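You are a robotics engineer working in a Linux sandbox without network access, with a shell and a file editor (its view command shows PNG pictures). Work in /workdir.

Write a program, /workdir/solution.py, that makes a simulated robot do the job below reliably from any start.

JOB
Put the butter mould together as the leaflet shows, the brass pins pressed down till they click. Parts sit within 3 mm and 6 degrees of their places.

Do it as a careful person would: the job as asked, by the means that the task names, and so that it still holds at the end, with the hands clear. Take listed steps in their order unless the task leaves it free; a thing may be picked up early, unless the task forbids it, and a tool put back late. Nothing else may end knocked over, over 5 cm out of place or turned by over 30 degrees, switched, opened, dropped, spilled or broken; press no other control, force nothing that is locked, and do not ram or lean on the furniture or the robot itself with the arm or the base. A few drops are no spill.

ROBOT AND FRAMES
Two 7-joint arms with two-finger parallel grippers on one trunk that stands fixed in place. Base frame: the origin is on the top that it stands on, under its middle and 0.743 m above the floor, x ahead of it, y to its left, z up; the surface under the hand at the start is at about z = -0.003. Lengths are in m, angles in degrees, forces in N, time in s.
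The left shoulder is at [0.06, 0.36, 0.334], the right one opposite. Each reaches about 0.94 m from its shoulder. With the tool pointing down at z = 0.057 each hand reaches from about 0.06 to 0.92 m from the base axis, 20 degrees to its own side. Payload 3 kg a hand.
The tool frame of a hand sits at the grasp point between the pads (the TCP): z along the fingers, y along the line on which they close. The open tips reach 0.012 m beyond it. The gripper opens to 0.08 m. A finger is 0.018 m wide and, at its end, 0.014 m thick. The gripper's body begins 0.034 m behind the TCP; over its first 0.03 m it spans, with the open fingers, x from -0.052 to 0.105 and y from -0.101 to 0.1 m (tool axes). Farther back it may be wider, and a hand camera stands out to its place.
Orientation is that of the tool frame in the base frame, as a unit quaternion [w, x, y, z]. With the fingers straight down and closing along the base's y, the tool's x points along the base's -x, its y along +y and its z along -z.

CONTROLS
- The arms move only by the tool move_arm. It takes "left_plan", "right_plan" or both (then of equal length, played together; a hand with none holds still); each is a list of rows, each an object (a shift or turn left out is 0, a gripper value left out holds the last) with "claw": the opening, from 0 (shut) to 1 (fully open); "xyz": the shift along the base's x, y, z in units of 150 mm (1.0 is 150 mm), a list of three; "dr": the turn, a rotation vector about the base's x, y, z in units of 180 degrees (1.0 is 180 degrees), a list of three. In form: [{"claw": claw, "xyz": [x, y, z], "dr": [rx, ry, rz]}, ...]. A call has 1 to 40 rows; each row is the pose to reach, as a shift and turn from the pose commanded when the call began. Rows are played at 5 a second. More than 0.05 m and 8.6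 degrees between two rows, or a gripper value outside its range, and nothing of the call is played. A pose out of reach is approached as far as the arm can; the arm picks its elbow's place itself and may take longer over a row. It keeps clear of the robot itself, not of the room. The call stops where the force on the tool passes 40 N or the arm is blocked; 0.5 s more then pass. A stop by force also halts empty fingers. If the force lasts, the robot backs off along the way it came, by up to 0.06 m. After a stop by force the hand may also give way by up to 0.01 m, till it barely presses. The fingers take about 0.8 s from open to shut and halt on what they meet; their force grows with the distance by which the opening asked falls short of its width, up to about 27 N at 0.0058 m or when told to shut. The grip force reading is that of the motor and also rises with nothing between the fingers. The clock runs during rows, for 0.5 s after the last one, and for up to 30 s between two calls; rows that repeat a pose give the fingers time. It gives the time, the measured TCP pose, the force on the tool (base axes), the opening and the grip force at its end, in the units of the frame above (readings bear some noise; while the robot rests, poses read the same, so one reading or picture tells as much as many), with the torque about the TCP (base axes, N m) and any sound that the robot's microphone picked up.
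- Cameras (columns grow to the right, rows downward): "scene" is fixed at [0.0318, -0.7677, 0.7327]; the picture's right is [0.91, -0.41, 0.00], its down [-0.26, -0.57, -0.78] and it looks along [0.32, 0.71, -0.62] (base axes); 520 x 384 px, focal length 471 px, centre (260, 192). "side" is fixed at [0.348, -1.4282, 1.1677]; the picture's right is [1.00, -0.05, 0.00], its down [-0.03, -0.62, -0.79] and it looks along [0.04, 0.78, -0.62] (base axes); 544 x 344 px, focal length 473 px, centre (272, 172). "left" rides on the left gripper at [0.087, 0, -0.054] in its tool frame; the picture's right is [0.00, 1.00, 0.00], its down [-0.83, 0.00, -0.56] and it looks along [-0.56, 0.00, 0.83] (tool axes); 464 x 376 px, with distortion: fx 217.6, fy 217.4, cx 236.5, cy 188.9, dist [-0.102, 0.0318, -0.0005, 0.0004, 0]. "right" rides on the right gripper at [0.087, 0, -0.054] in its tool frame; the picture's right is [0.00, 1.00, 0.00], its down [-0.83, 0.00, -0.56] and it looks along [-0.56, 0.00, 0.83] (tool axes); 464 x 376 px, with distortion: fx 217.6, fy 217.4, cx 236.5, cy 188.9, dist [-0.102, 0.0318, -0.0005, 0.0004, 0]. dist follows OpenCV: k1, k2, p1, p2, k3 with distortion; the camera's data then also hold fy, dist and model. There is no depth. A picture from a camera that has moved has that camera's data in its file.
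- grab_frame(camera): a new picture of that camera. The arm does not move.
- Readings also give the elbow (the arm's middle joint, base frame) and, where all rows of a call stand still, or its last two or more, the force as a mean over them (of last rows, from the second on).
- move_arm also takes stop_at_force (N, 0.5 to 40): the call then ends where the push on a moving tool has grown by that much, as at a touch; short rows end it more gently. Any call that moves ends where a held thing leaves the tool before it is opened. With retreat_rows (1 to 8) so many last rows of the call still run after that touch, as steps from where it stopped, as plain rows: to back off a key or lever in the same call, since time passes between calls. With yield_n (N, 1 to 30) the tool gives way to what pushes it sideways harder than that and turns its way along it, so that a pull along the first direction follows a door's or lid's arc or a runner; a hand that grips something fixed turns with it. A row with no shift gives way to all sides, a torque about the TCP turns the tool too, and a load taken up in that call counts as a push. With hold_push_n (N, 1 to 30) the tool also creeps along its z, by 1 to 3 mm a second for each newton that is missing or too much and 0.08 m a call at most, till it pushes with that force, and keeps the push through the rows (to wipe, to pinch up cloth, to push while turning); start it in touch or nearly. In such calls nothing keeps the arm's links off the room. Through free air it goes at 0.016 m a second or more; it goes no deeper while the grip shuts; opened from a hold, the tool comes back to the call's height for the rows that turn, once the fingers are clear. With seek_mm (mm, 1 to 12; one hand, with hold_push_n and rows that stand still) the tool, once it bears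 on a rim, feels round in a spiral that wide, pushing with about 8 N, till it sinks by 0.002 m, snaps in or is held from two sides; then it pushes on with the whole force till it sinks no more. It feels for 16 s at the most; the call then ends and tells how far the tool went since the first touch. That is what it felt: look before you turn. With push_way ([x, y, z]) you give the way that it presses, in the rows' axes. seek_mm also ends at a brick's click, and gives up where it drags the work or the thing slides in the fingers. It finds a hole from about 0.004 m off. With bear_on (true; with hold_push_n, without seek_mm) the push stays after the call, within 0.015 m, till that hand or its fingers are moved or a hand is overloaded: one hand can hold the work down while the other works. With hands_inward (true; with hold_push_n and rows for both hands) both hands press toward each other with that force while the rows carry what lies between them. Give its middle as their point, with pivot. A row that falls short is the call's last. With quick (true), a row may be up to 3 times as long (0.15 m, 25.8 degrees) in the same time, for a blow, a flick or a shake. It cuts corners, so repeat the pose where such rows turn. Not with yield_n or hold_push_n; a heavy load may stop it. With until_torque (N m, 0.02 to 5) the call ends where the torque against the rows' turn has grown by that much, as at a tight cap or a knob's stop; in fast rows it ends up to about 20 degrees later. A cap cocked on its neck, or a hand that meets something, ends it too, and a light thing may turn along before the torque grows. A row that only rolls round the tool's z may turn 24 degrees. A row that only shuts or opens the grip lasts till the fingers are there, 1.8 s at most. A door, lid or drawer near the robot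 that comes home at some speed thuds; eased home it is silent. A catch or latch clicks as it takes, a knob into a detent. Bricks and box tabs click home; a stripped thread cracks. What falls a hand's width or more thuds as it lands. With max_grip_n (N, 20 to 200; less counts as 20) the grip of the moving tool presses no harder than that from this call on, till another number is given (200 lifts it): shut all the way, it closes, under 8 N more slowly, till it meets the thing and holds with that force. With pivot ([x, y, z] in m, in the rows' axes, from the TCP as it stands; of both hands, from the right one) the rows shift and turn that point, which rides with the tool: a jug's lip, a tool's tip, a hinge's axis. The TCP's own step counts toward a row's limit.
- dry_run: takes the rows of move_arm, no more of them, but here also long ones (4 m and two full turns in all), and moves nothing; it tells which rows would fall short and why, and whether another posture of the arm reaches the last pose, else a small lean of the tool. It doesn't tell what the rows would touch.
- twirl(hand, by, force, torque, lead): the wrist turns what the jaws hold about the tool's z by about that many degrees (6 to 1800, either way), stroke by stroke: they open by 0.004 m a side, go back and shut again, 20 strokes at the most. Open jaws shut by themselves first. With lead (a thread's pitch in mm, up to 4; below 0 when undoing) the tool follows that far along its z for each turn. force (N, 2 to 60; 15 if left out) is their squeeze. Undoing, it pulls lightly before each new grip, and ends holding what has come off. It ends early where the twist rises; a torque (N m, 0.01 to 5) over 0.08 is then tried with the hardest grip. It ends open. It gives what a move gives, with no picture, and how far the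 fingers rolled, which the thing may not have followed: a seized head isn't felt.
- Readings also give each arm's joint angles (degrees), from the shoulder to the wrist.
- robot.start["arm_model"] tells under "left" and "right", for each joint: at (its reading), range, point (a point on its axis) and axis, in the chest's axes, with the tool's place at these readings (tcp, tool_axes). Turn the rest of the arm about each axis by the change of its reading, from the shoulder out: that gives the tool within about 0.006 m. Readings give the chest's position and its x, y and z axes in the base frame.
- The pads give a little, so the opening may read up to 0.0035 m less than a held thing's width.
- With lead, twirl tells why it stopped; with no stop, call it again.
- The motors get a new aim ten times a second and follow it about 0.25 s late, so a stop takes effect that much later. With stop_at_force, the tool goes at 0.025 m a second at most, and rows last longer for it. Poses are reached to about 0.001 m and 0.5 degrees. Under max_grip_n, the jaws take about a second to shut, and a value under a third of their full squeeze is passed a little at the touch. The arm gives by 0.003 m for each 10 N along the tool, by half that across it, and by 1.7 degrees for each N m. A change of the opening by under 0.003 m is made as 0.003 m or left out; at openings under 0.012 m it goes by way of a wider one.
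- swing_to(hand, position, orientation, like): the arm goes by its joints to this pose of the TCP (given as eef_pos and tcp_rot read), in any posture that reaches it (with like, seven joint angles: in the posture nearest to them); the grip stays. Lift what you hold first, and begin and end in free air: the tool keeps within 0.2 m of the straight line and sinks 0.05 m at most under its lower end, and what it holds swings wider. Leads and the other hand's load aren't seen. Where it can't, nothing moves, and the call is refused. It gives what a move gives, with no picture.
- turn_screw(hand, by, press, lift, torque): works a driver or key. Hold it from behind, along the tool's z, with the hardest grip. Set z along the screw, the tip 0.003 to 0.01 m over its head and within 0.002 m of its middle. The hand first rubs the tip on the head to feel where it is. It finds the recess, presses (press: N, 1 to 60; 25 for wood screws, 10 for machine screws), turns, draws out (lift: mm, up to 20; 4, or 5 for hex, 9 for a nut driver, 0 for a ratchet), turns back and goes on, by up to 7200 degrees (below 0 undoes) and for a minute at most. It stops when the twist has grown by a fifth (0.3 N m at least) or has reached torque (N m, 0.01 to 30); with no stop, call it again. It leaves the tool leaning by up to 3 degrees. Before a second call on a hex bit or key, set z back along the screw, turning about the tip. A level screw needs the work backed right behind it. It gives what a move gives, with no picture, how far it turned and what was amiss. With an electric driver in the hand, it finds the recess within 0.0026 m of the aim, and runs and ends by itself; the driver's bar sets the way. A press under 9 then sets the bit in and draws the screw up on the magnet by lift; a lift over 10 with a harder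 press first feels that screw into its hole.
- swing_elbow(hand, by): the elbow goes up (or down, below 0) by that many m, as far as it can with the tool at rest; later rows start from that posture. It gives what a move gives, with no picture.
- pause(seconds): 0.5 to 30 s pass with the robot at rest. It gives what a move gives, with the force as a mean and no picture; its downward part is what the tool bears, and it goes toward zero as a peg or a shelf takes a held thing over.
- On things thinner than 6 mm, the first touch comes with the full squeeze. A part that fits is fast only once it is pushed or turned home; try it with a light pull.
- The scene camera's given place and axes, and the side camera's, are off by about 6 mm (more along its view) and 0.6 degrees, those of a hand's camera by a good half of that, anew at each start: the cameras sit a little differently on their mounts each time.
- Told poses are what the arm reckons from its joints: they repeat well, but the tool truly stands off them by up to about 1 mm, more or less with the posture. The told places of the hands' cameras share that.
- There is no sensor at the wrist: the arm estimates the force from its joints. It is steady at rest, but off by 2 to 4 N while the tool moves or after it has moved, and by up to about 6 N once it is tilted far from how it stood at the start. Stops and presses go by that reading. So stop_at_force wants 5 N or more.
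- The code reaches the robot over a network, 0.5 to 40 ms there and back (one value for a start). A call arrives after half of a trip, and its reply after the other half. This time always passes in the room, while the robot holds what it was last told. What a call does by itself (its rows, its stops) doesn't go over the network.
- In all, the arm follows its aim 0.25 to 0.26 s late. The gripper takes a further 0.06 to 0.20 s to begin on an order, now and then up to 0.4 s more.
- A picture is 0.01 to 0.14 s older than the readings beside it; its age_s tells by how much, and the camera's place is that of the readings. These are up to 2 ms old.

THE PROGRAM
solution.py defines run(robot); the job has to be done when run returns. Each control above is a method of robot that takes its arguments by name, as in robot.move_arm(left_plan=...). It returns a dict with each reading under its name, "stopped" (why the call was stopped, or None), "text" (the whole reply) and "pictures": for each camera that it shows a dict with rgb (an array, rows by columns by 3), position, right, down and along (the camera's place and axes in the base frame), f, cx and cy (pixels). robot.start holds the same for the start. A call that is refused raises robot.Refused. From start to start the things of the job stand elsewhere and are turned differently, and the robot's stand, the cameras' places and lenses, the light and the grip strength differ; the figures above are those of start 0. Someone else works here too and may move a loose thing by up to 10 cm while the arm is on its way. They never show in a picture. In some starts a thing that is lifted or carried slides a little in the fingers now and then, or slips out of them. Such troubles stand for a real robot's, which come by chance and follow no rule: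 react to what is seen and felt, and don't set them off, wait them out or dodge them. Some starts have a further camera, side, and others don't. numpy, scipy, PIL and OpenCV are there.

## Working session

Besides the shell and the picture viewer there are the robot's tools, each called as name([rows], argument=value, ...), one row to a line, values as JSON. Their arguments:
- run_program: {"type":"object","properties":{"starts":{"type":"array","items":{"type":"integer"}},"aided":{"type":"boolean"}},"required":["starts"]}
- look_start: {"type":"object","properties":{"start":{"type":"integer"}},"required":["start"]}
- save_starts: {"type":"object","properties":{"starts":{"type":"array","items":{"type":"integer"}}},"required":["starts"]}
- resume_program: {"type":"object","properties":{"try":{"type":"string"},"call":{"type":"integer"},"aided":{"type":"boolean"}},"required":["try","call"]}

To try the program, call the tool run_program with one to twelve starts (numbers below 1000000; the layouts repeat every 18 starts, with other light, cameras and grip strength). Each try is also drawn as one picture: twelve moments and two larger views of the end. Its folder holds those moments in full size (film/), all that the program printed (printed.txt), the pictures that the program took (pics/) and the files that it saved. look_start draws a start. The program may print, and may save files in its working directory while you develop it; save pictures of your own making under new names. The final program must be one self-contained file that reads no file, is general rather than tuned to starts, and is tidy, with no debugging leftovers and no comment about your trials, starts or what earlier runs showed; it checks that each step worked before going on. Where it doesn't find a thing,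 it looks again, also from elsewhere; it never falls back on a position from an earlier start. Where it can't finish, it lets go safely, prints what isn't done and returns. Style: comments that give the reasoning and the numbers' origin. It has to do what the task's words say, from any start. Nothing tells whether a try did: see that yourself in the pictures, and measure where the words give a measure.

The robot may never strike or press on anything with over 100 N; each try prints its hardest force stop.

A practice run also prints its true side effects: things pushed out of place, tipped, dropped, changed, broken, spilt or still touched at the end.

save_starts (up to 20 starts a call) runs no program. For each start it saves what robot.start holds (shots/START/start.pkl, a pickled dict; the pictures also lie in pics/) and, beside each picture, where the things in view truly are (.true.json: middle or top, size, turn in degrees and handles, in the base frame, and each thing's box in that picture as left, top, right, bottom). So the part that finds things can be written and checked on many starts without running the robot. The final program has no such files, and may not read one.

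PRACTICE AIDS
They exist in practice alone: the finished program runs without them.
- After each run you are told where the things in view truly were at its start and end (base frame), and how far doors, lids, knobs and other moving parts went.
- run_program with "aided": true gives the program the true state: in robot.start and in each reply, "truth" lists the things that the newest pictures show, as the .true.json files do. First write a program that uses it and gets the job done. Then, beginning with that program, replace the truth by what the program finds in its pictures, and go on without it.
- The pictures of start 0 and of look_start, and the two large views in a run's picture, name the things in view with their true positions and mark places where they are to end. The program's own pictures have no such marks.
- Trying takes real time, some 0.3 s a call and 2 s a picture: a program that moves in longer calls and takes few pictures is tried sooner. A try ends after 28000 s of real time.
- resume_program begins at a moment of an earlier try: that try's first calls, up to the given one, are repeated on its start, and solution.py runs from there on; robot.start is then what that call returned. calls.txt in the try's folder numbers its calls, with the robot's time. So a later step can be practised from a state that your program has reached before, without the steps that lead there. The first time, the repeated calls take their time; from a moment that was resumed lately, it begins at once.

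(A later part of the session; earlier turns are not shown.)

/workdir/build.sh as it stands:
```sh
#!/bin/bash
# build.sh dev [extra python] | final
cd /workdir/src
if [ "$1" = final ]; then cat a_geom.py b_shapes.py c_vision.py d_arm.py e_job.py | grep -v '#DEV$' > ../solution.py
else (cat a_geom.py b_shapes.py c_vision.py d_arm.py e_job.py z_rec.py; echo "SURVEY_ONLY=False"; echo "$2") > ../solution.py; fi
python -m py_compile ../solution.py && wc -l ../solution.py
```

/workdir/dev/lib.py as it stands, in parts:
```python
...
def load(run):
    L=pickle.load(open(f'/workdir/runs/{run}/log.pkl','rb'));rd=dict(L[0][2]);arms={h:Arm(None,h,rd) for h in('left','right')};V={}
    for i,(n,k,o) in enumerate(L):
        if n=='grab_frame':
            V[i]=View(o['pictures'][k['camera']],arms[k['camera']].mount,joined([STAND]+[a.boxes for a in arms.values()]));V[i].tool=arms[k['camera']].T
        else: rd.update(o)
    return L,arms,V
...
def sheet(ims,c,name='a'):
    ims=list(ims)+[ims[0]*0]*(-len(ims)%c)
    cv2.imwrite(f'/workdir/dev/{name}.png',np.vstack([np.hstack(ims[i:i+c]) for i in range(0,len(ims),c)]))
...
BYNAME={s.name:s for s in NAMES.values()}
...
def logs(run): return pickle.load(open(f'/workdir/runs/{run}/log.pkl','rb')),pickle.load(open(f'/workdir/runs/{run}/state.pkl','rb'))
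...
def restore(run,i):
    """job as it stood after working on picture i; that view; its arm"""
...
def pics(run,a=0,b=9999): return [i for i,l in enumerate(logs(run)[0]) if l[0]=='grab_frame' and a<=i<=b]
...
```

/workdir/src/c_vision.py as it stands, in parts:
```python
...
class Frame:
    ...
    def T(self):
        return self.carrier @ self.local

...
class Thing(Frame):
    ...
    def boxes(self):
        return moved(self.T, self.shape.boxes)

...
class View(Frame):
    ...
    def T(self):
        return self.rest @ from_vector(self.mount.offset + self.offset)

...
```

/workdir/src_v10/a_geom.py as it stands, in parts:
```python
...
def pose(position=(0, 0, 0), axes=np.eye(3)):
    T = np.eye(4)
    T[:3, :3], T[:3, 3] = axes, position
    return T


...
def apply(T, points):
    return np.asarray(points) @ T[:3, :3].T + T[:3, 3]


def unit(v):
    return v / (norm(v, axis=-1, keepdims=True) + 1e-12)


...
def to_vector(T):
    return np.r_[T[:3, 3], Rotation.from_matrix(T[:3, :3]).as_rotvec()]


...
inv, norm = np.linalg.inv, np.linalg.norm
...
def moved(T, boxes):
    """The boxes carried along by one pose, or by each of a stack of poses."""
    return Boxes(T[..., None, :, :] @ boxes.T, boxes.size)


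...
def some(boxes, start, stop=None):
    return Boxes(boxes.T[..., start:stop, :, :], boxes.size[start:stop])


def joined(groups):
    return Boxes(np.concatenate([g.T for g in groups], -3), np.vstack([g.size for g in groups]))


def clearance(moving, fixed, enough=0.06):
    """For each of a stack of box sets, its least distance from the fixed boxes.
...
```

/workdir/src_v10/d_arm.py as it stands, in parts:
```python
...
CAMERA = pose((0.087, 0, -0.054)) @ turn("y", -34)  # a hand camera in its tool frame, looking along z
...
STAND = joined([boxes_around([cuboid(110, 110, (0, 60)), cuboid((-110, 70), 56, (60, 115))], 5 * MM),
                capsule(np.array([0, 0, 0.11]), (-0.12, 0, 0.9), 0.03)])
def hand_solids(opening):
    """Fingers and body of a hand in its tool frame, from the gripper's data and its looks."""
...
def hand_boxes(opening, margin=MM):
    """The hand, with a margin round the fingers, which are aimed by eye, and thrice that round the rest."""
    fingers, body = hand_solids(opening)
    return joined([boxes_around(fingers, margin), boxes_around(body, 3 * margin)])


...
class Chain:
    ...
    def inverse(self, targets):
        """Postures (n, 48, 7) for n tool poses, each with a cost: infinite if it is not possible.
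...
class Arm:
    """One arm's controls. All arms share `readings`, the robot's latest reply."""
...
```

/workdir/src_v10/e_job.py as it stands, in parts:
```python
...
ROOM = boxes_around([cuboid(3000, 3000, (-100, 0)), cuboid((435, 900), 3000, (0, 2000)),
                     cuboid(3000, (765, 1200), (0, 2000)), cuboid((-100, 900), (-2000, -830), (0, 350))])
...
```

View /workdir/dev/a.png

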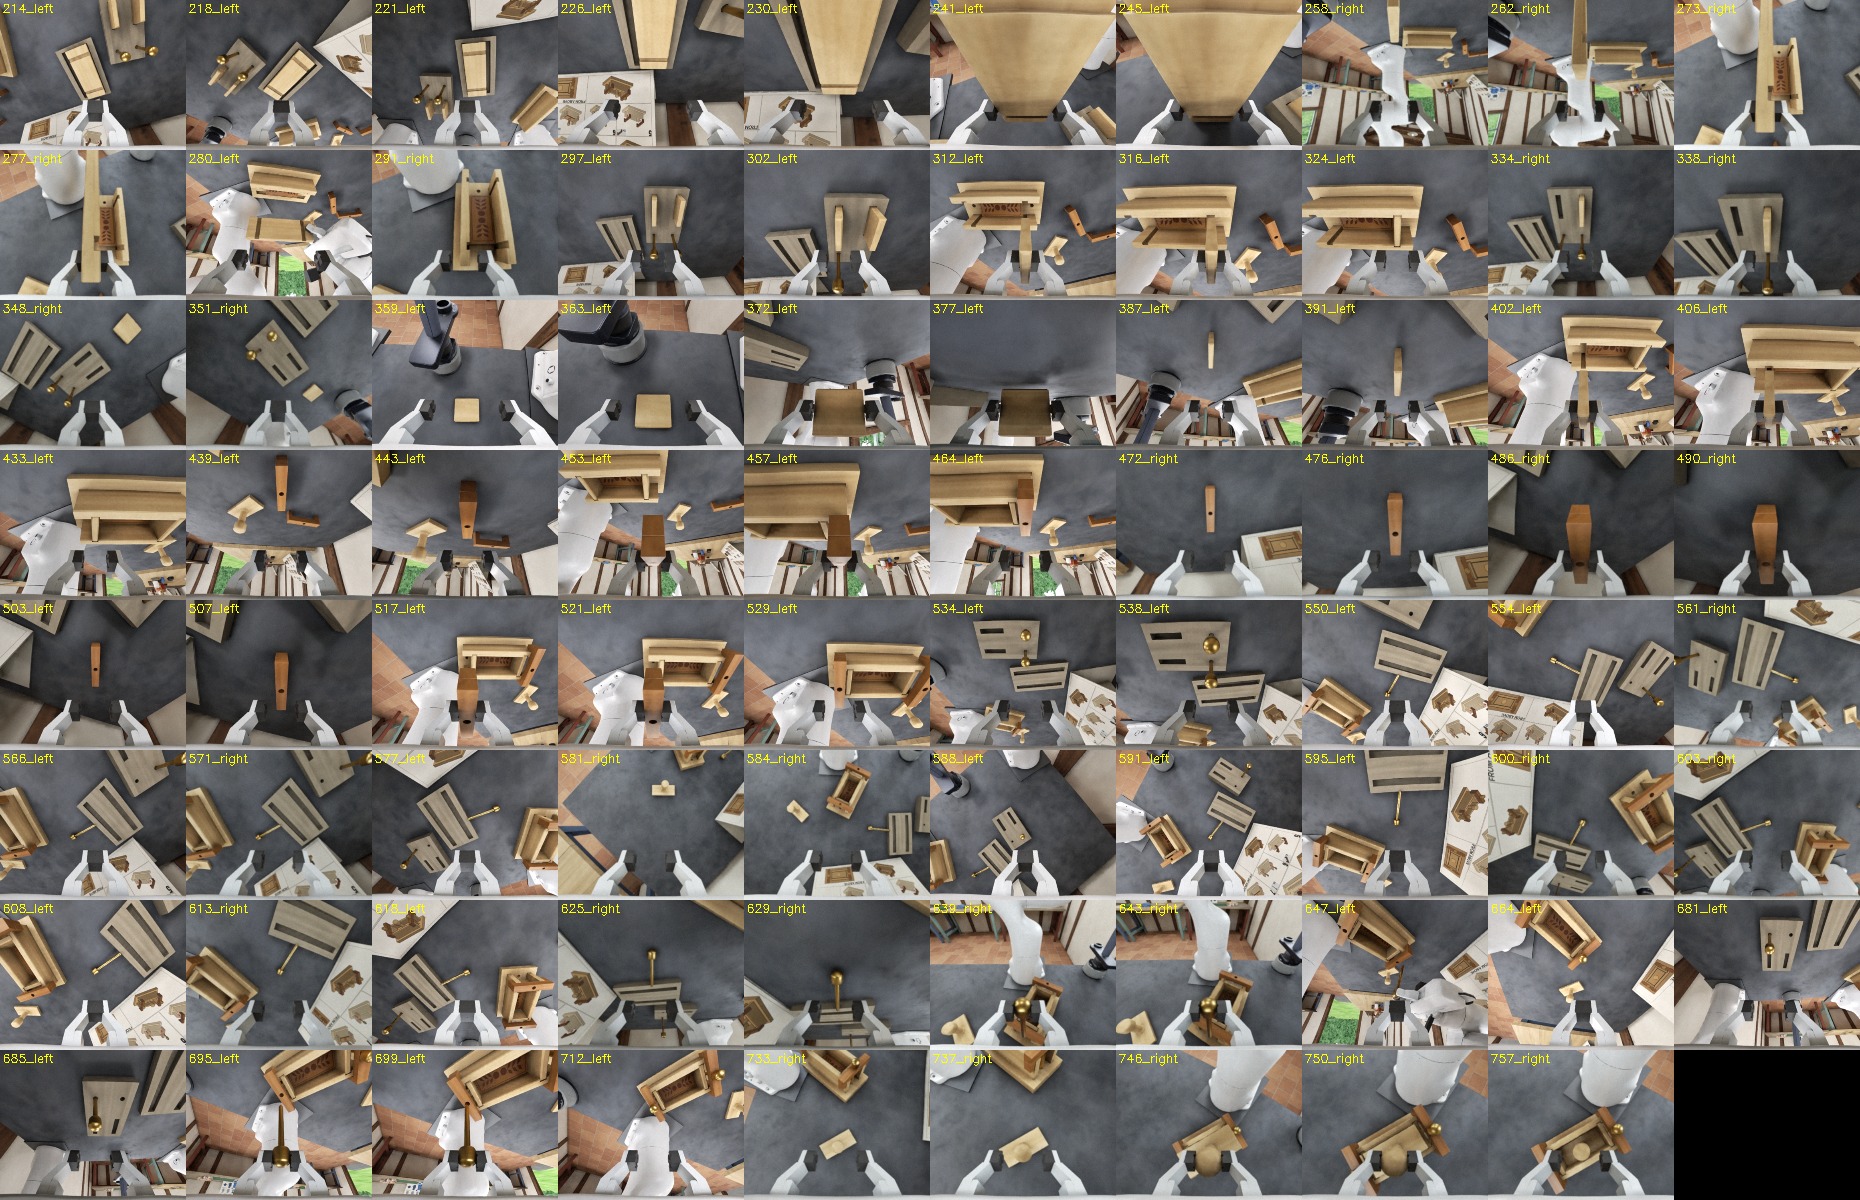

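```bash
cd /workdir && python - <<'E'
import cv2,numpy as np
ims=[cv2.resize(cv2.imread(f'runs/033_start140/pics/{n}.png'),None,fx=1.6,fy=1.6,interpolation=cv2.INTER_CUBIC) for n in ('291_right','324_left','433_left','757_right')]
cv2.imwrite('dev/a.png',np.vstack([np.hstack(ims[:2]),np.hstack(ims[2:])]))
E
./build.sh dev
```

```text
2120 ../solution.py
```

View /workdir/dev/a.png

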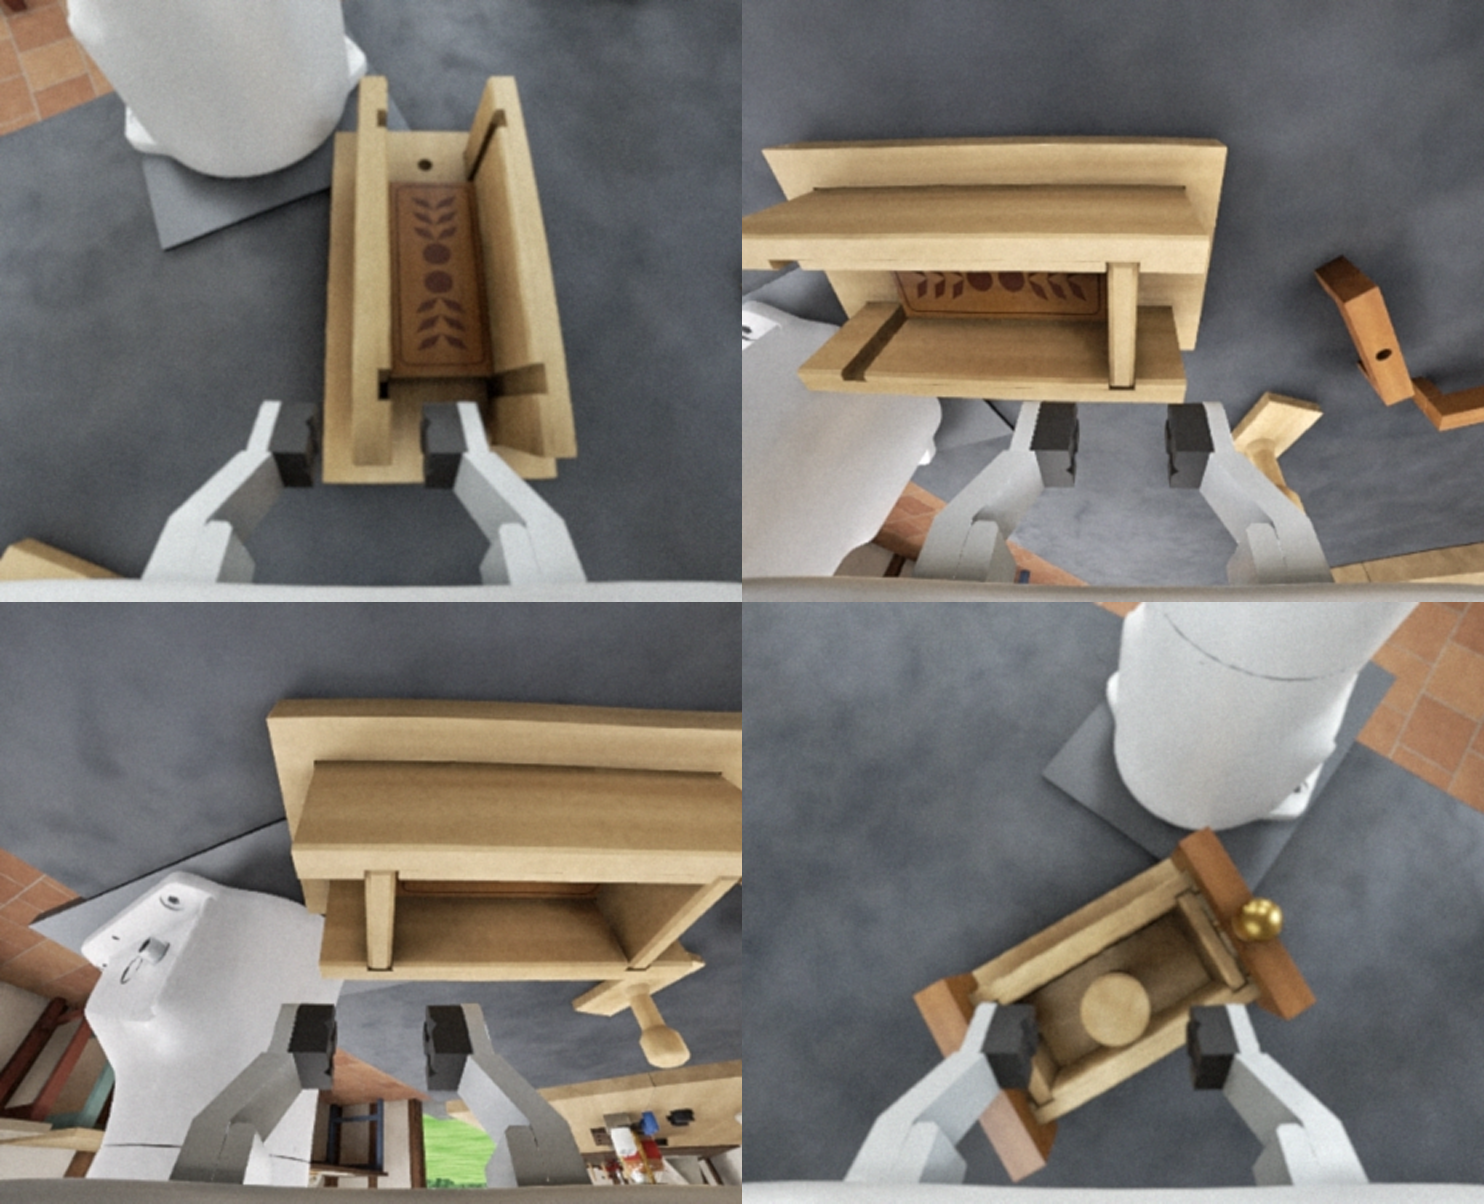

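run_program(starts=[134], aided=true)

```text
start 134: the program ran to its end; ended at 717 s after 493 calls; force stops 1, the hardest at 40 N; side effects: none; picture: runs/034_start134/film.png
truly, at the start (base frame, m): butter mould base middle [0.294, -0.203, 0.002], turned -146.0 degrees; carved print block middle [0.345, -0.345, 0.001], turned -61.0 degrees; grooved side middle [0.19, 0.024, 0.031], turned 26.0 degrees; end piece middle [0.112, 0.181, 0.035], turned -54.0 degrees; wooden yoke middle [0.509, -0.236, 0.009], turned -130.0 degrees; grooved side middle [0.219, -0.035, 0.031], turned 26.0 degrees; end piece middle [0.145, 0.135, 0.035], turned -54.0 degrees; wooden yoke middle [0.642, -0.39, 0.009], turned 11.0 degrees; butter presser middle [0.399, -0.062, 0.031], turned -79.0 degrees; brass pin middle [0.184, 0.234, 0.049], turned -54.0 degrees; brass pin middle [0.218, 0.189, 0.049], turned -54.0 degrees; leaflet middle [0.532, 0.068, 0.123], turned -57.0 degrees
truly, at the end (base frame, m): butter mould base middle [0.294, -0.204, 0.002], turned -146.0 degrees; carved print block middle [0.294, -0.204, 0.018], turned -146.0 degrees; grooved side middle [0.312, -0.231, 0.037], turned 34.0 degrees; end piece middle [0.244, -0.238, 0.041], turned -146.0 degrees; wooden yoke middle [0.357, -0.16, 0.067], turned -146.0 degrees; grooved side middle [0.275, -0.176, 0.037], turned -146.0 degrees; end piece middle [0.345, -0.17, 0.041], turned -146.0 degrees; wooden yoke middle [0.229, -0.249, 0.067], turned 34.0 degrees; butter presser middle [0.293, -0.205, 0.069], turned -146.0 degrees; brass pin middle [0.229, -0.248, 0.051], turned 115.0 degrees; brass pin middle [0.358, -0.16, 0.053], turned 65.0 degrees
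Setback: the brass pin does not seem to lie as it did.
The butter mould is put together.
cpu 114 calls 494 pics 79
```

```bash
cd /workdir/dev && cat t7.py && PYTHONPATH=. python t7.py 034_start134 | cut -c1-260 | tail -30; grep -E "^[0-9]+> (plan|SETBACK|short|press)" ../runs/034_start134/notes.txt | cut -c1-160 | tail -16
```

```text
from lib import *
L,S=logs(sys.argv[1])
for i,(n,k,o) in enumerate(L):
    if isinstance(o,dict) and o.get('stopped') and 'as much as was asked' not in o['stopped']:print(i,n,o['stopped'][:200])
217> plan left <end off[0 0 0 0 0 0] err[-1 0.3 -0.8 -0 0]> 0.46 Carry 0.01 -1.00 -1.00 seat [-0.06 0 0.022] [0 0 1]
243> short 0.30 1 <end off[-0.1 0.2 0 0 0 -0] err[-0.3 0.5 -0.4 0.1 0]>
248> plan left <yoke off[4 -1.1 -0.3 0 0 -0.3] err[-0.3 0.2 -1.1 -0.3 0]> 0.00 Carry 0.02 -1.00 -1.00 seat [0.078 0 0.058] [0 0 1]
272> short -0.18 1 <yoke off[0 0.1 0.1 0 -0.2 -0.1] err[-0.3 1.1 -0.8 -0.1 0]>
277> plan right <yoke off[10.5 -2.2 -0 -0 -0 33.3] err[0 0.3 -0.8 0.3 0]> 9.21 Carry 0.02 -0.64 -0.64 seat [-0.078 0 0.058] [0 0 1]
310> short 0.25 1 <yoke off[0 -0.1 0.1 0.1 -0 0] err[0.1 0.4 -0.7 0.3 0]>
315> plan right <brass off[-0.1 0.1 0 -0 -0 0] err[1.5 -1.5 0.3 0.6 3]> 0.26 Carry 0.02 -1.00 -1.00 seat [0.078 0 0.008] [0 0 1]
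342> short 6.67 1 <brass off[0.1 0.3 0.3 0.1 -0 -0] err[0.9 -0.7 0.8 -0.7 1]>
358> press right True 1.18 [-0 -0 -0.118 -0 -0 -2.618]
361> plan right <brass off[0 -0 -0 0 -0 0] err[-1.4 3.3 0.3 1.3 5]> 4.89 Carry 0.02 -0.77 -0.77 seat [-0.078 0 0.008] [0 0 1]
365> SETBACK the brass pin does not seem to lie as it did
387> plan left <brass off[0 0 0 0 0 0] err[-1 0.9 0.3 7.9 5]> 4.41 Carry 0.02 -0.68 -0.77 seat [-0.078 0 0.008] [0 0 1]
438> short 3.04 1 <brass off[0.3 0.1 -1.3 0 -1.8 0] err[-0.2 -0 -3.7 9.1 1]>
458> press left True 0.04 [-0 0 -0.118 0 0 1.571]
461> plan left <presser off[-2.1 -1.4 0 -0 -0 2.9] err[0.3 -0.9 -0.7 -0.1 0]> 0.00 Carry 0.03 -1.00 -1.00 seat [0 0 0.038] [0 0 1]
486> short 0.48 1 <presser off[-0 -0.1 0.3 -0.1 -0.1 0.1] err[-0.2 0.4 0.1 0.3 0]>Traceback (most recent call last):
  File "/workdir/dev/t7.py", line 1, in <module>
    from lib import *
  File "/workdir/dev/lib.py", line 2, in <module>
    exec(''.join(open('/workdir/src/'+f).read() for f in('a_geom.py','b_shapes.py','c_vision.py','d_arm.py','e_job.py') if os.path.exists('/workdir/src/'+f)))
    ~~~~^^^^^^^^^^^^^^^^^^^^^^^^^^^^^^^^^^^^^^^^^^^^^^^^^^^^^^^^^^^^^^^^^^^^^^^^^^^^^^^^^^^^^^^^^^^^^^^^^^^^^^^^^^^^^^^^^^^^^^^^^^^^^^^^^^^^^^^^^^^^^^^^^^^^^^
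  File "<string>", line 22, in <module>
ModuleNotFoundError: No module named 'cv2'
```

```bash
cd /workdir/dev && python t7.py 034_start134 | cut -c1-260 | tail; cat > t99.py <<'E'
from lib import *
L,S=logs(sys.argv[1])
for i,(n,k,o) in enumerate(L):
    if int(sys.argv[2])<=i<=int(sys.argv[3]) and n in('move_arm','swing_to'):
        h='left' if 'left_plan' in k or k.get('hand')=='left' else 'right'
        print(i,n,h,o[h+'_eef_pos'],o[h+'_wrist_force'],o[h+'_gripper_width'],(o.get('stopped') or '')[:60],str(o.get('heard'))[:50])
E
python t99.py 034_start134 345 358; python t99.py 034_start134 418 460
```

```text
1 move_arm stopped in row 4 (left hand): the force on the tool passed its limit at 40 N (the readings are from after the stop); the commanded pose is now the measured one
345 move_arm right [0.3581, -0.1605, 0.1898] [0.3, 0.5, -0.9] 0.0353  None
346 swing_to right [0.3581, -0.1606, 0.2417] [-0.9, -0.6, 0.0] 0.0353  None
350 move_arm right [0.3581, -0.1607, 0.2413] [-0.9, -0.4, 0.0] 0.0  None
351 move_arm right [0.3569, -0.1609, 0.1309] [0.1, -0.1, 0.2] 0.0  None
352 move_arm right [0.3574, -0.1604, 0.1216] [0.2, -0.3, 1.1] 0.0 stopped in row 8 (right hand): the force on the tool changed None
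353 move_arm right [0.3575, -0.1602, 0.1216] [-0.3, -0.4, 3.3] 0.0  None
354 move_arm right [0.3579, -0.1603, 0.1214] [-0.4, -0.7, 7.7] 0.0  None
355 move_arm right [0.3579, -0.16, 0.1211] [-0.5, -0.9, 10.0] 0.0  None
356 move_arm right [0.358, -0.1598, 0.1207] [-0.7, -0.8, 12.7] 0.0  None
357 move_arm right [0.3584, -0.1605, 0.1197] [-0.7, -0.2, 12.9] 0.0  None
358 move_arm right [0.3584, -0.1602, 0.1175] [-0.8, -0.3, 13.1] 0.0  snap
418 move_arm left [0.2358, -0.218, 0.209] [0.7, -1.2, -3.0] 0.019  None
419 move_arm left [0.2324, -0.2337, 0.2189] [1.1, -1.2, -0.7] 0.019  None
420 move_arm left [0.2307, -0.2487, 0.2274] [0.9, -0.7, -1.8] 0.019  None
424 move_arm left [0.2292, -0.249, 0.1956] [-0.2, -1.7, -1.1] 0.019  None
427 swing_to right [0.3521, -0.5654, 0.4143] [0.1, -0.5, 0.5] 0.0362  None
428 swing_to right [0.396, -0.2374, 0.2715] [-0.4, -1.6, 0.3] 0.0362  None
431 swing_to right [0.4197, -0.6244, 0.5243] [0.7, -0.5, 0.3] 0.0362  None
432 swing_to right [0.0605, -0.7393, 0.7506] [1.3, 0.3, 0.0] 0.0362  None
434 move_arm left [0.2295, -0.2493, 0.196] [0.1, -1.2, -3.9] 0.019  None
435 move_arm left [0.2293, -0.2492, 0.1942] [-1.9, -0.5, -3.0] 0.019  None
436 move_arm left [0.2307, -0.2498, 0.1664] [1.5, 0.0, -2.8] 0.019  None
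437 move_arm left [0.2285, -0.2496, 0.1346] [1.0, -0.2, -0.7] 0.019  None
438 move_arm left [0.2288, -0.2494, 0.1071] [0.1, -1.1, -5.3] 0.019 stopped in row 18 (left hand): the force on the tool changed None
439 move_arm left [0.229, -0.2495, 0.1083] [-0.4, -0.8, -1.2] 0.0348  None
440 move_arm left [0.2289, -0.249, 0.1674] [0.3, -0.9, 0.1] 0.0348  None
441 move_arm left [0.2297, -0.2488, 0.1901] [1.2, -0.3, -2.5] 0.0348  None
442 swing_to right [-0.2309, -0.6038, 0.7504] [0.6, -0.6, 0.1] 0.0362  None
443 swing_to left [0.2287, -0.2478, 0.241] [-1.8, -0.8, -1.9] 0.0348  None
447 move_arm left [0.2291, -0.2478, 0.2406] [-1.8, -0.9, -1.9] 0.0  None
448 move_arm left [0.2279, -0.249, 0.1315] [-0.8, 0.2, -2.0] 0.0  None
449 move_arm left [0.2282, -0.2489, 0.1218] [0.3, -1.3, 0.9] 0.0 stopped in row 9 (left hand): the force on the tool changed  None
450 move_arm left [0.2282, -0.249, 0.1218] [0.2, -1.1, 2.8] 0.0  None
451 move_arm left [0.2282, -0.249, 0.1217] [0.3, -0.3, 5.8] 0.0  None
452 move_arm left [0.2282, -0.2489, 0.1216] [0.3, -0.6, 7.6] 0.0  None
453 move_arm left [0.2283, -0.2494, 0.1216] [0.5, 0.0, 11.8] 0.0  None
454 move_arm left [0.2282, -0.2499, 0.1212] [0.5, -0.6, 13.8] 0.0  None
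455 move_arm left [0.2282, -0.2498, 0.1208] [-0.4, 0.0, 15.6] 0.0  None
456 move_arm left [0.2284, -0.2508, 0.1205] [-1.5, -0.3, 17.4] 0.0  None
457 move_arm left [0.2284, -0.2504, 0.1181] [-0.7, -0.1, 13.3] 0.0  None
458 move_arm left [0.2286, -0.2502, 0.1166] [-0.8, -0.1, 12.9] 0.0  snap
459 move_arm left [0.2277, -0.2484, 0.1586] [-0.1, -1.7, -2.9] 0.0  None
460 move_arm left [0.2277, -0.2484, 0.1585] [-0.1, -1.7, -3.0] 0.0499  None
```

```bash
cd /workdir/dev && cat lib.py | cut -c1-200; cat > t98.py <<'E'
from lib import *
L,S=logs(sys.argv[1])
for i,(n,k,o) in enumerate(L[:4]):
    print(i,n,k if i else '')
    for h in('left','right'): print('   ',h,o.get(h+'_eef_pos'),o.get(h+'_tcp_rot'),o.get(h+'_wrist_force'),o.get(h+'_wrist_torque'),o.get(h+'_elbow'),o.get(h+'_joint angles'))
    print(o.get('stopped'), list(o.get('pictures',{})))
E
python t98.py 034_start134; ls ../runs/034_start134/pics | head; head -12 ../runs/034_start134/notes.txt | cut -c1-200
```

```text
import pickle,time,sys,functools,os
exec(''.join(open('/workdir/src/'+f).read() for f in('a_geom.py','b_shapes.py','c_vision.py','d_arm.py','e_job.py') if os.path.exists('/workdir/src/'+f)))
np.set_printoptions(suppress=True,linewidth=220)
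NAMES={'butter mould base':BASE,'carved print block':BLOCK,'grooved side':SIDE,'end piece':END,'wooden yoke':YOKE,'brass pin':PIN,'butter presser':PRESSER,'long drainer':LONG_DRAINER,'short drainer':S
TR=pickle.load(open('/workdir/dev/truth18.pkl','rb'))
U=np.array([1e3]*3+[57.3]*3)
if 'STAND' not in globals():STAND = joined([boxes_around([cuboid(110,110,(0,60)),cuboid((-110,70),56,(60,115))],.005),capsule(np.array([0,0,.11]),(-.12,0,.9),.03)])
def tposes(th): return [(NAMES[t['name']],pose([*t['centre'][:2],t['foot_top_z'][0]])@turn('z',t['yaw']+90*(t['name']=='leaflet'))) for t in th]
def terr(th,tp):
    e=[to_vector(inv(T@E)@th.T)*U for k,T in tp if k is th.shape for E in ([pose(),turn('z',180)] if k is SIDE else equal_turns(k))]
    return min(e,key=lambda v:norm(v)).round(1) if e else None
def load(run):
    L=pickle.load(open(f'/workdir/runs/{run}/log.pkl','rb'));rd=dict(L[0][2]);arms={h:Arm(None,h,rd) for h in('left','right')};V={}
    for i,(n,k,o) in enumerate(L):
        if n=='grab_frame':
            V[i]=View(o['pictures'][k['camera']],arms[k['camera']].mount,joined([STAND]+[a.boxes for a in arms.values()]));V[i].tool=arms[k['camera']].T
        else: rd.update(o)
    return L,arms,V
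def overlay(v,sc,k=2,things=None):
    im=cv2.resize(v.image[:,:,::-1].clip(0,255).astype(np.uint8),None,fx=k,fy=k,interpolation=cv2.INTER_CUBIC)
    for t in things or sc.things:
        e=v.edges(t,sc.things,3)
        for u,r,w in zip(v.project(e.points)[0],e.misses,e.weights):
            cv2.circle(im,tuple(np.round(((u+.5)*k-.5)*16).astype(int)),12,(0,255,0) if abs(r)<1 and w>.2 else(0,0,255),-1,cv2.LINE_AA,4)
    return im
def sheet(ims,c,name='a'):
    ims=list(ims)+[ims[0]*0]*(-len(ims)%c)
    cv2.imwrite(f'/workdir/dev/{name}.png',np.vstack([np.hstack(ims[i:i+c]) for i in range(0,len(ims),c)]))
note=lambda *a:None
BYNAME={s.name:s for s in NAMES.values()}
class Fake:
    def __init__(s,st):s.start=st;s.Refused=KeyError
@functools.cache
def logs(run): return pickle.load(open(f'/workdir/runs/{run}/log.pkl','rb')),pickle.load(open(f'/workdir/runs/{run}/state.pkl','rb'))
def mkview(run,j,i):
    L,S=logs(run);rd=dict(L[0][2])
    for n,k,o in L[:i]:rd.update(o)
    h=L[i][1]['camera']
    return View(L[i][2]['pictures'][h],getattr(j,h).mount,joined([STAND]+[Arm(None,a,rd).boxes for a in('left','right')]))
def restore(run,i):
    """job as it stood after working on picture i; that view; its arm"""
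    L,S=logs(run);rd=dict(L[0][2])
    for n,k,o in L[:i]:rd.update(o)
    j=Job(Fake(rd));st=S[i];sc=j.scene;sc.table.rest,sc.table.offset=st['table'];j.room=ROOM
    for a in j.arms:a.mount.offset=st['mounts'][a.hand]
    sc.things=[Thing(BYNAME[t[0]],None,t[2],t[4]) for t in st['things']]
    for th,t in zip(sc.things,st['things']):
        th.parent=sc.table if t[1]=='table' else getattr(j,t[1]) if isinstance(t[1],str) else sc.things[t[1]];th.offset=t[3]
        if t[5]:j.seated.append(th)
        if th.shape is BASE:j.base=th
    return j,mkview(run,j,i),getattr(j,L[i][1]['camera'])
def err(x,run,i):
    L,S=logs(run);tr=L[i][2].get('truth',[])
    c=apply(x.T,(x.shape.corners.min(0)+x.shape.corners.max(0))/2);yaw=np.degrees(np.arctan2(x.T[1,0],x.T[0,0]));per=360/len(equal_turns(x.shape))
    e=[np.r_[(c-t['centre'])*1e3,(yaw-t['yaw']-90*(x.shape is LEAFLET)+per/2)%per-per/2,np.degrees(np.arccos(min(1,x.T[2,2])))-t['tilt']] for t in tr if NAMES.get(t['name']) is x.shape]
    return min(e,key=lambda v:norm(v[:3])).round(1) if e else np.full(5,np.nan)
def truths(run,calls,names=('side','end','yoke','pin','block','presser')):
    """true poses of the parts on the base, in its frame"""
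    L,S=logs(run)
    for i in calls:
        tr=L[i][2].get('truth',[]);b=[t for t in tr if 'base' in t['name']]
        if not b:continue
        B=inv(pose([*b[0]['centre'][:2],b[0]['foot_top_z'][0]])@turn('z',b[0]['yaw']));out=[]
        for t in tr:
            p=apply(B,t['centre'])*1e3
            if any(n in t['name'] for n in names) and abs(p[0])<110 and abs(p[1])<60:out.append('%s(%.0f %.0f %.0f y%.0f t%.0f)'%(t['name'].split()[-1][:3],*p,(t['yaw']-b[0]['yaw']+90)%180-90,t['tilt'
        print(i,*out)
def pics(run,a=0,b=9999): return [i for i,l in enumerate(logs(run)[0]) if l[0]=='grab_frame' and a<=i<=b]
def crop(v,th,k=3,size=300,sc=None):
    u=v.project(apply(th.T,th.shape.corners))[0];c=(u.min(0)+u.max(0))/2;h=min(max(np.ptp(u,axis=0).max()/2+8,40),230);k=size/2/h
    im=cv2.warpAffine(v.image[:,:,::-1].clip(0,255).astype(np.uint8),np.array([[k,0,size/2-k*c[0]],[0,k,size/2-k*c[1]]]),(size,size),flags=cv2.INTER_CUBIC)
    if sc:
        e=v.edges(th,sc.things,2)
        for p,r,w in zip(v.project(e.points)[0],e.misses,e.weights*e.colours):cv2.circle(im,tuple(np.round(((p-c)*k+size/2)*16).astype(int)),14,(0,255,0) if abs(r)<1 and w>.15 else(0,0,255),-1,cv2.LIN
    return im
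def label(im,s): cv2.putText(im,str(s),(3,16),0,.5,(0,255,255),1);return im
0 start 
    left [0.5927, 0.0851, 0.3038] [0.0, -0.001, 1.0, 0.0] [0.0, 0.0, 0.0] [0.0, 0.0, 0.0] [0.1849, 0.302, 0.63] [21.2, 10.3, 6.4, 109.5, -1.3, 60.2, 28.3]
    right [0.5585, -0.3741, 0.3119] [0.0, 0.0, 1.0, 0.0] [0.0, 0.0, 0.0] [0.0, 0.0, 0.0] [0.1028, -0.3611, 0.658] [-1.9, -7.0, 0.2, 129.9, 0.0, 57.2, -1.7]
None ['scene', 'right', 'left', 'side']
1 move_arm {'left_plan': [{'xyz': [0.0, 0.0, 0.19366666666666663], 'dr': [0.0, 0.0, 9.249016845921992e-21]}, {'xyz': [0.0, 0.0, 0.38733333333333325], 'dr': [0.0, 0.0, 1.8498033691843985e-20]}, {'xyz': [0.0, 0.0, 0.5809999999999998], 'dr': [0.0, 0.0, 2.7747050537765976e-20]}, {'xyz': [0.0, 0.0, 0.7746666666666665], 'dr': [0.0, 0.0, 3.699606738368797e-20]}]}
    left [0.5925, 0.0854, 0.3521] [0.0, -0.002, 1.0, -0.002] [-3.2, -1.8, -3.1] [-0.01, -0.38, 0.03] [0.174, 0.3061, 0.636] [21.0, 8.0, 6.6, 105.4, -0.8, 66.5, 28.0]
    right [0.5585, -0.374, 0.3118] [0.0, 0.0, 1.0, 0.0] [-0.1, -0.1, 0.0] [-0.07, -0.01, -0.02] [0.1028, -0.3611, 0.658] [-1.9, -7.0, 0.3, 129.8, 0.0, 57.2, -1.7]
stopped in row 4 (left hand): the force on the tool passed its limit at 40 N (the readings are from after the stop); the commanded pose is now the measured one []
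2 move_arm {'right_plan': [{'xyz': [0.0, 0.0, 0.1803333333333333], 'dr': [0.0, 0.0, 0.0]}, {'xyz': [0.0, 0.0, 0.3606666666666666], 'dr': [0.0, 0.0, 0.0]}, {'xyz': [0.0, 0.0, 0.5409999999999998], 'dr': [0.0, 0.0, 0.0]}, {'xyz': [0.0, 0.0, 0.7213333333333332], 'dr': [0.0, 0.0, 0.0]}]}
    left [0.5926, 0.0854, 0.3521] [0.001, -0.001, 1.0, 0.0] [-2.5, -1.5, -2.1] [-0.01, -0.29, 0.02] [0.174, 0.3058, 0.6351] [21.1, 8.1, 6.6, 105.3, -1.0, 66.6, 28.1]
    right [0.558, -0.3738, 0.42] [0.0, 0.0, 1.0, 0.0] [-0.1, -0.4, 0.1] [-0.07, 0.28, 0.06] [0.079, -0.3599, 0.6599] [-1.8, -11.3, 0.2, 118.3, 0.0, 73.0, -1.7]
None []
3 pause {'seconds': 0.5}
    left [0.5926, 0.0854, 0.3521] [0.001, -0.001, 1.0, 0.0] [-2.7, -1.5, -1.9] [0.0, -0.33, 0.03] [0.174, 0.3058, 0.6351] [21.1, 8.1, 6.6, 105.3, -1.0, 66.6, 28.1]
    right [0.5582, -0.3738, 0.4196] [0.0, 0.0, 1.0, 0.0] [-0.3, -0.3, 0.5] [-0.09, 0.25, 0.08] [0.079, -0.3599, 0.6599] [-1.8, -11.3, 0.2, 118.3, 0.0, 73.0, -1.7]
None []
000_left.json
000_left.png
000_right.json
000_right.png
000_scene.json
000_scene.png
000_side.json
000_side.png
004_left.json
004_left.png
  #1 move l 1.10 [592.5 85.4 352.1] [21 8 7 105 -1 66 28] [-3.2 -1.8 -3.1] 79.90 stopped in row 4 (left hand): the force on the tool passed its limit at 40 N (the readings are from after the stop); th
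  #2 move r 2.50 [558 -373.8 420] [-2 -11 0 118 0 73 -2] [-0.1 -0.4 0.1] 79.90  stops so far: 1, the hardest at 40 N 
  #7 swin r 7.40 [420.4 -369.9 450.2] [-10 -37 10 136 -4 80 -91] [0.3 -0.2 0.5] 79.90  stops so far: 1, the hardest at 40 N 
  #10 swin r 10.50 [420.4 -369.8 450.1] [-6 -31 6 130 -3 89 -36] [0.2 -0.3 0.2] 79.90  stops so far: 1, the hardest at 40 N 
  #13 swin r 13.70 [420.3 -370.1 449.9] [2 -30 -5 130 2 89 28] [-0.8 -0.5 -0.5] 79.90  stops so far: 1, the hardest at 40 N 
15> table 0.41 5 [0.296 -0.134 0 0 0 0.559]
15> table 0.38 4 [0.294 -0.145 0 0 0 0.567]
  #16 swin l 17.10 [489.3 32.8 553.1] [26 -2 12 88 -0 94 31] [-0.2 -2.2 -1.7] 79.90  stops so far: 1, the hardest at 40 N OFF [37 -1 -0 88 -0 94 31]
  #17 swin l 18.80 [355.1 308.3 750.5] [10 -22 0 74 0 128 -0] [-1.5 -1.2 -1.5] 79.90  stops so far: 1, the hardest at 40 N 
  #18 swin r 21.00 [575 -538.4 326.3] [-18 23 -2 86 0 105 -1] [0.1 -0.9 1.4] 79.90  stops so far: 1, the hardest at 40 N 
  #21 swin r 24.30 [386 -211.7 326.1] [24 -10 1 129 0 95 -0] [0.1 -1.4 0.7] 79.90  stops so far: 1, the hardest at 40 N 
  #24 swin r 28.20 [412 -655.6 650.1] [-40 -9 0 81 0 108 0] [0 -0.2 0.2] 79.90  stops so far: 1, the hardest at 40 N 
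```

look_start(start=134)

```text
time: 0.0
left_eef_pos: [0.5927, 0.0851, 0.3038]
left_tcp_rot: [0.0, -0.001, 1.0, 0.0]
left_wrist_force: [0.0, 0.0, 0.0]
left_wrist_torque: [0.0, 0.0, 0.0]
left_gripper_width: 0.0799
left_grasp_force: 0.1
left_joint angles: [21.2, 10.3, 6.4, 109.5, -1.3, 60.2, 28.3]
left_elbow: [0.1849, 0.302, 0.63]
right_eef_pos: [0.5585, -0.3741, 0.3119]
right_tcp_rot: [0.0, 0.0, 1.0, 0.0]
right_wrist_force: [0.0, 0.0, 0.0]
right_wrist_torque: [0.0, 0.0, 0.0]
right_gripper_width: 0.0799
right_grasp_force: 0.1
right_joint angles: [-1.9, -7.0, 0.2, 129.9, 0.0, 57.2, -1.7]
right_elbow: [0.1028, -0.3611, 0.658]
chest position: [0.0002, 0.0003, 0.334]
chest axes: [[1.0, 0.0003, 0.0], [-0.0003, 1.0, 0.0], [0.0, 0.0, 1.0]]
pictures: runs/035_start134/pics/000_scene.png, runs/035_start134/pics/000_right.png, runs/035_start134/pics/000_left.png, runs/035_start134/pics/000_side.png
```

```bash
cd /workdir/dev && cat > t97.py <<'E'
from lib import *
run='034_start134'
L,S=logs(run)
ims=[cv2.resize(p['rgb'][:,:,::-1],(700,520)) for p in list(L[0][2]['pictures'].values())+[L[4][2]['pictures']['left']]]
sheet([ims[0],ims[3],ims[2],ims[4]],2)
j,v,a=restore(run,pics(run)[20])
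Ti=inv(j.scene.table.T)
print(to_vector(j.scene.table.T)*U)
for i in (0,1):
    rd=dict(L[0][2]);rd.update(L[i][2]);arm=Arm(None,'left',rd)
    print(apply(Ti,arm.T[:3,3]),[apply(Ti@arm.T,s)[:,0].max().round(3) for s in hand_solids(.08)[1]],apply(Ti@arm.T,CAMERA[:3,3]))
E
python t97.py; cd ..; grep -lE "^  #[12] move.*passed its limit" runs/*/notes.txt; grep -E "^  #[12] move.*stopped" runs/*/notes.txt | cut -c1-200; ls shots | wc -l
```

```text
[ 295.72685865 -133.5875184    -9.73450374    0.0046807     0.00343058   32.00235714]
[0.36772339 0.02811515 0.31354458] [np.float64(0.441), np.float64(0.449), np.float64(0.423), np.float64(0.308), np.float64(0.349)] [0.29384928 0.07407554 0.36753772]
[0.36771109 0.02848008 0.36184455] [np.float64(0.441), np.float64(0.449), np.float64(0.424), np.float64(0.308), np.float64(0.349)] [0.29385931 0.07447604 0.41583795]
runs/034_start134/notes.txt
runs/034_start134/notes.txt:  #1 move l 1.10 [592.5 85.4 352.1] [21 8 7 105 -1 66 28] [-3.2 -1.8 -3.1] 79.90 stopped in row 4 (left hand): the force on the tool passed its limit at 40 N (the readings 
22
```

View /workdir/dev/a.png

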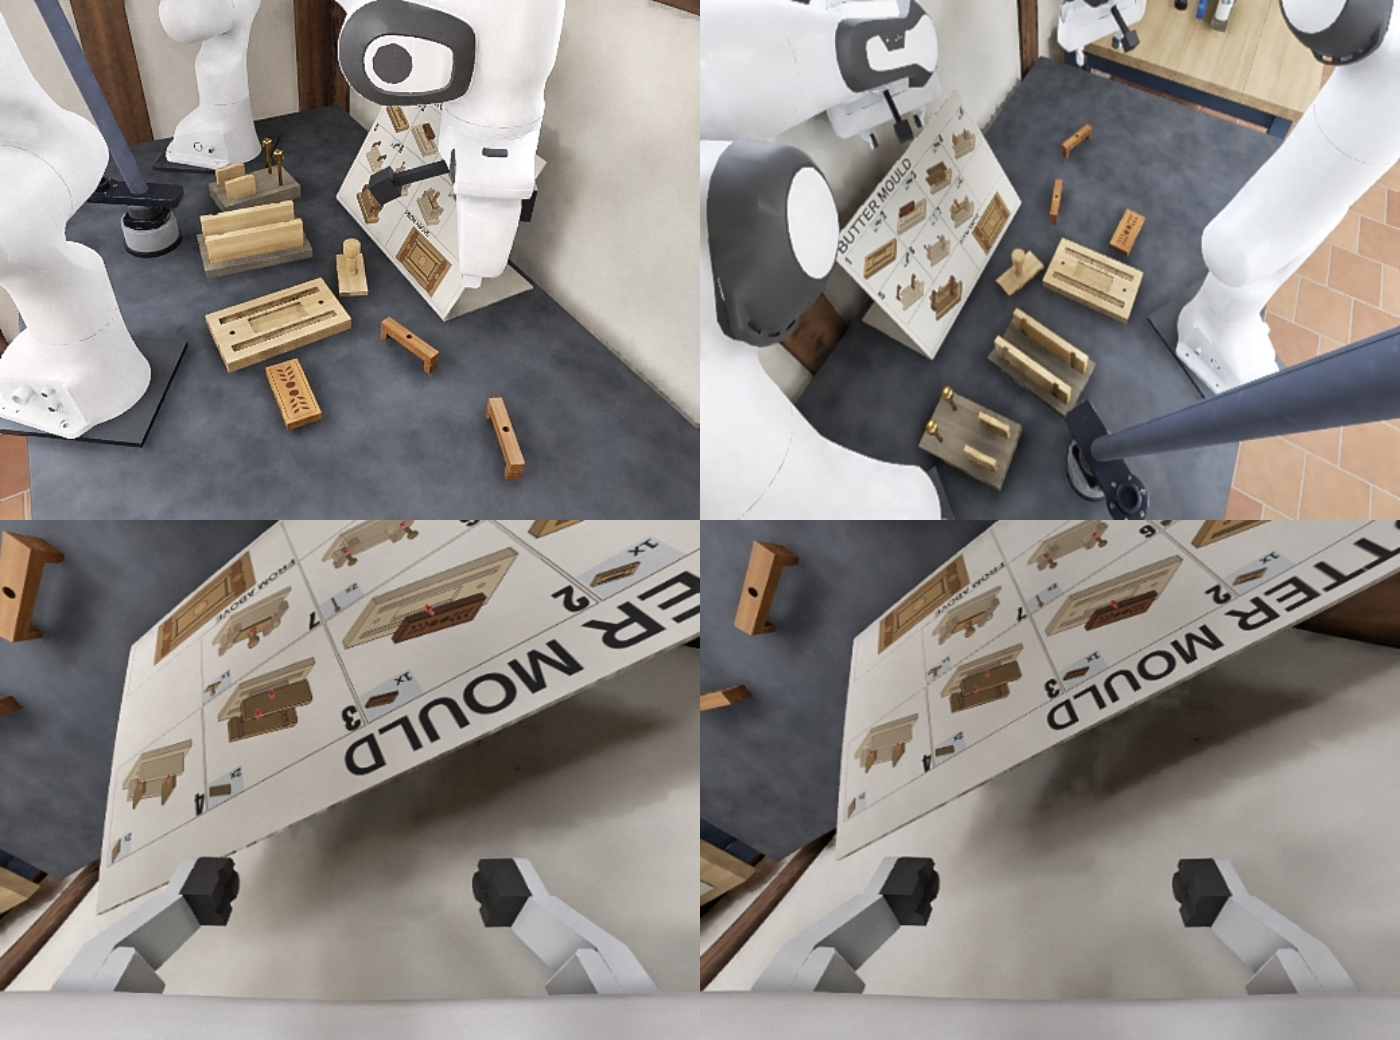

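```bash
cd /workdir/dev && cat > t96.py <<'E'
from lib import *
import glob,re
from multiprocessing import Pool
runs={}
for p in sorted(glob.glob('/workdir/runs/*/state.pkl')):
    r=p.split('/')[-2];runs[int(r.split('start')[1].split('_')[0])]=r if 'from' not in r else runs.get(int(r.split('start')[1].split('_')[0]))
def one(r):
    try:
        L,S=logs(r);ks=[i for i in pics(r) if i in S and len(S[i]['things'])>=14]
        j,v,a=restore(r,ks[1]);st={k:x for k,x in L[0][2].items() if k not in('pictures','truth')}
        if st['time']>1:return None
        return r,st,j.scene.table.T,[(t.shape.name,t.T) for t in j.scene.things]
    except Exception as e: return None
    finally: logs.cache_clear()
with Pool(4) as p: D=[d for d in p.map(one,[r for r in runs.values() if r]) if d]
print(len(runs),len(D));pickle.dump(D,open('first.pkl','wb'))
E
python t96.py; cat > t95.py <<'E'
from lib import *
D=pickle.load(open('first.pkl','rb'))
rows=[]
for r,st,T,th in D:
    o=[int(r.split('start')[1]),int(r.split('start')[1])%18,to_vector(T)[5]*57.3]
    for h in('left','right'):
        a=Arm(None,h,st);b=moved(pose()[None],some(a.boxes,5))
        o+=[*(a.T[:3,3]*1e3),clearance(b,moved(T,ROOM),.3)[0]*1e3,clearance(b,joined([moved(t,BYNAME[n].boxes) for n,t in th]),.3)[0]*1e3]
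    rows.append(o)
R=np.array(rows).round().astype(int)
print(R.min(0),R.max(0),sep='\n')
for c in(6,7,11,12):print(c);print(R[R[:,c].argsort()[:6]])
E
python t95.py
```

```text
88 74
[   0    0  -12   68  -95  233  -14   -8  301 -562  231   58    0]
[134  17  37 650 780 347 300 292 656 111 343 300 268]
6
[[  85   13   36  568  156  264  -14   -4  566 -333  252  241  200]
 [ 134    8   32  593   85  304  -14   34  558 -374  312  258  237]
 [  98    8   33  541  143  301    0   26  568 -351  275  243  195]
 [  73    1   31  572  117  288    3   10  494 -334  333  300  243]
 [  43    7   36  612    5  292    4   22  401 -540  265  261  189]
 [  12   12   33  517  214  290   12   20  599 -309  340  224  192]]
7
[[   1    1   31  544  135  268   19   -8  521 -370  293  282  212]
 [  85   13   36  568  156  264  -14   -4  566 -333  252  241  200]
 [ 109    1   31  555   67  275   34    0  509 -428  332  300  265]
 [  37    1   30  544  132  274   19    3  472 -309  340  300  251]
 [  74    2    8  623  157  260   63    6  456 -273  322  284  215]
 [  92    2    8  629  282  275   50    9  596 -282  335  156  117]]
11
[[ 106   16   -2   68  780  291  110  257  626   48  231   58    0]
 [  10   10   -4  374  459  283  272  162  589    5  327   74   69]
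 [  95    5  -11  348  531  233  230  159  634   20  320   91   49]
 [  88   16   -2  372  444  262  258  178  561  111  263  102   61]
 [  72    0    8  571  292  312  114   99  656 -232  292  103   65]
 [  46   10   -3  328  413  337  300  230  566   23  267  107   54]]
12
[[106  16  -2  68 780 291 110 257 626  48 231  58   0]
 [ 23   5 -12 374 460 267 263 191 600  85 240 144  32]
 [ 95   5 -11 348 531 233 230 159 634  20 320  91  49]
 [ 41   5 -11 384 444 298 295 223 611  67 292 123  50]
 [ 16  16  -2  69 780 339 111 292 560  50 238 114  54]
 [ 46  10  -3 328 413 337 300 230 566  23 267 107  54]]
```

```bash
cd /workdir/dev && cat > t94.py <<'E'
from lib import *
D=pickle.load(open('first.pkl','rb'))
def ways(a):
    up=max(.42-a.T[2,3],0);sh=unit((a.chain.shoulder-a.T[:3,3])*(1,1,0));mid=unit(-a.T[:3,3]*(1,1,0));bx=np.array([-1.,0,0]);z=np.array([0,0,1.])
    return {'up':[z*up],'shoulder':[sh*.05+z*.04,sh*.05+z*up],'origin':[mid*.05+z*.04,mid*.05+z*up],'origin diag':[mid*.06+z*up]}
res={}
for r,st,T,th in D:
    room=moved(T,ROOM);things=joined([moved(t,BYNAME[n].boxes) for n,t in th])
    for h,o in(('left','right'),('right','left')):
        a=Arm(None,h,st);ob=joined([Arm(None,o,st).boxes,STAND])
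        for name,w in ways(a).items():
            w=[np.zeros(3)]+w;pts=np.vstack([np.linspace(p,q,8) for p,q in zip(w,w[1:])]);Ts=np.array([pose(p)@a.T for p in pts])
            q,c=a.chain.inverse(Ts);k=np.nan_to_num(abs(q-a.joints).max(2),nan=99).argmin(1);q=q[np.arange(len(q)),k]
            b=joined([some(a.chain.boxes(q,hand_boxes(.08,0)),5,9),moved(Ts,hand_boxes(.08,0))])
            for what,B in(('room',room),('things',things),('robot',ob)):
                g=clearance(b,B,.3)*1e3
                if (g.min()<40 and g.min()<g[0]-1) or g[-1]<30:res.setdefault(name,[]).append(f"{r.split('start')[1]}{h[0]} {what} {g[0]:.0f}/{g.min():.0f}/{g[-1]:.0f}")
for k,v in res.items():print(k,v)
E
python t94.py
```

```text
up ['1l room 19/19/19', '12l room 12/12/12', '37l room 19/19/19', '43l room 5/5/5', '48l room 12/12/12', '73l room 3/3/3', '85l room -14/-14/-14', '98l room -0/-0/-0', '91l room 14/14/14', '134l room -14/-14/-14']
shoulder ['43l room 5/5/23', '78l room 101/38/38', '85l room -14/-14/13', '98l room -0/-0/27', '94l room 57/32/158', '134l room -14/-14/12']
```

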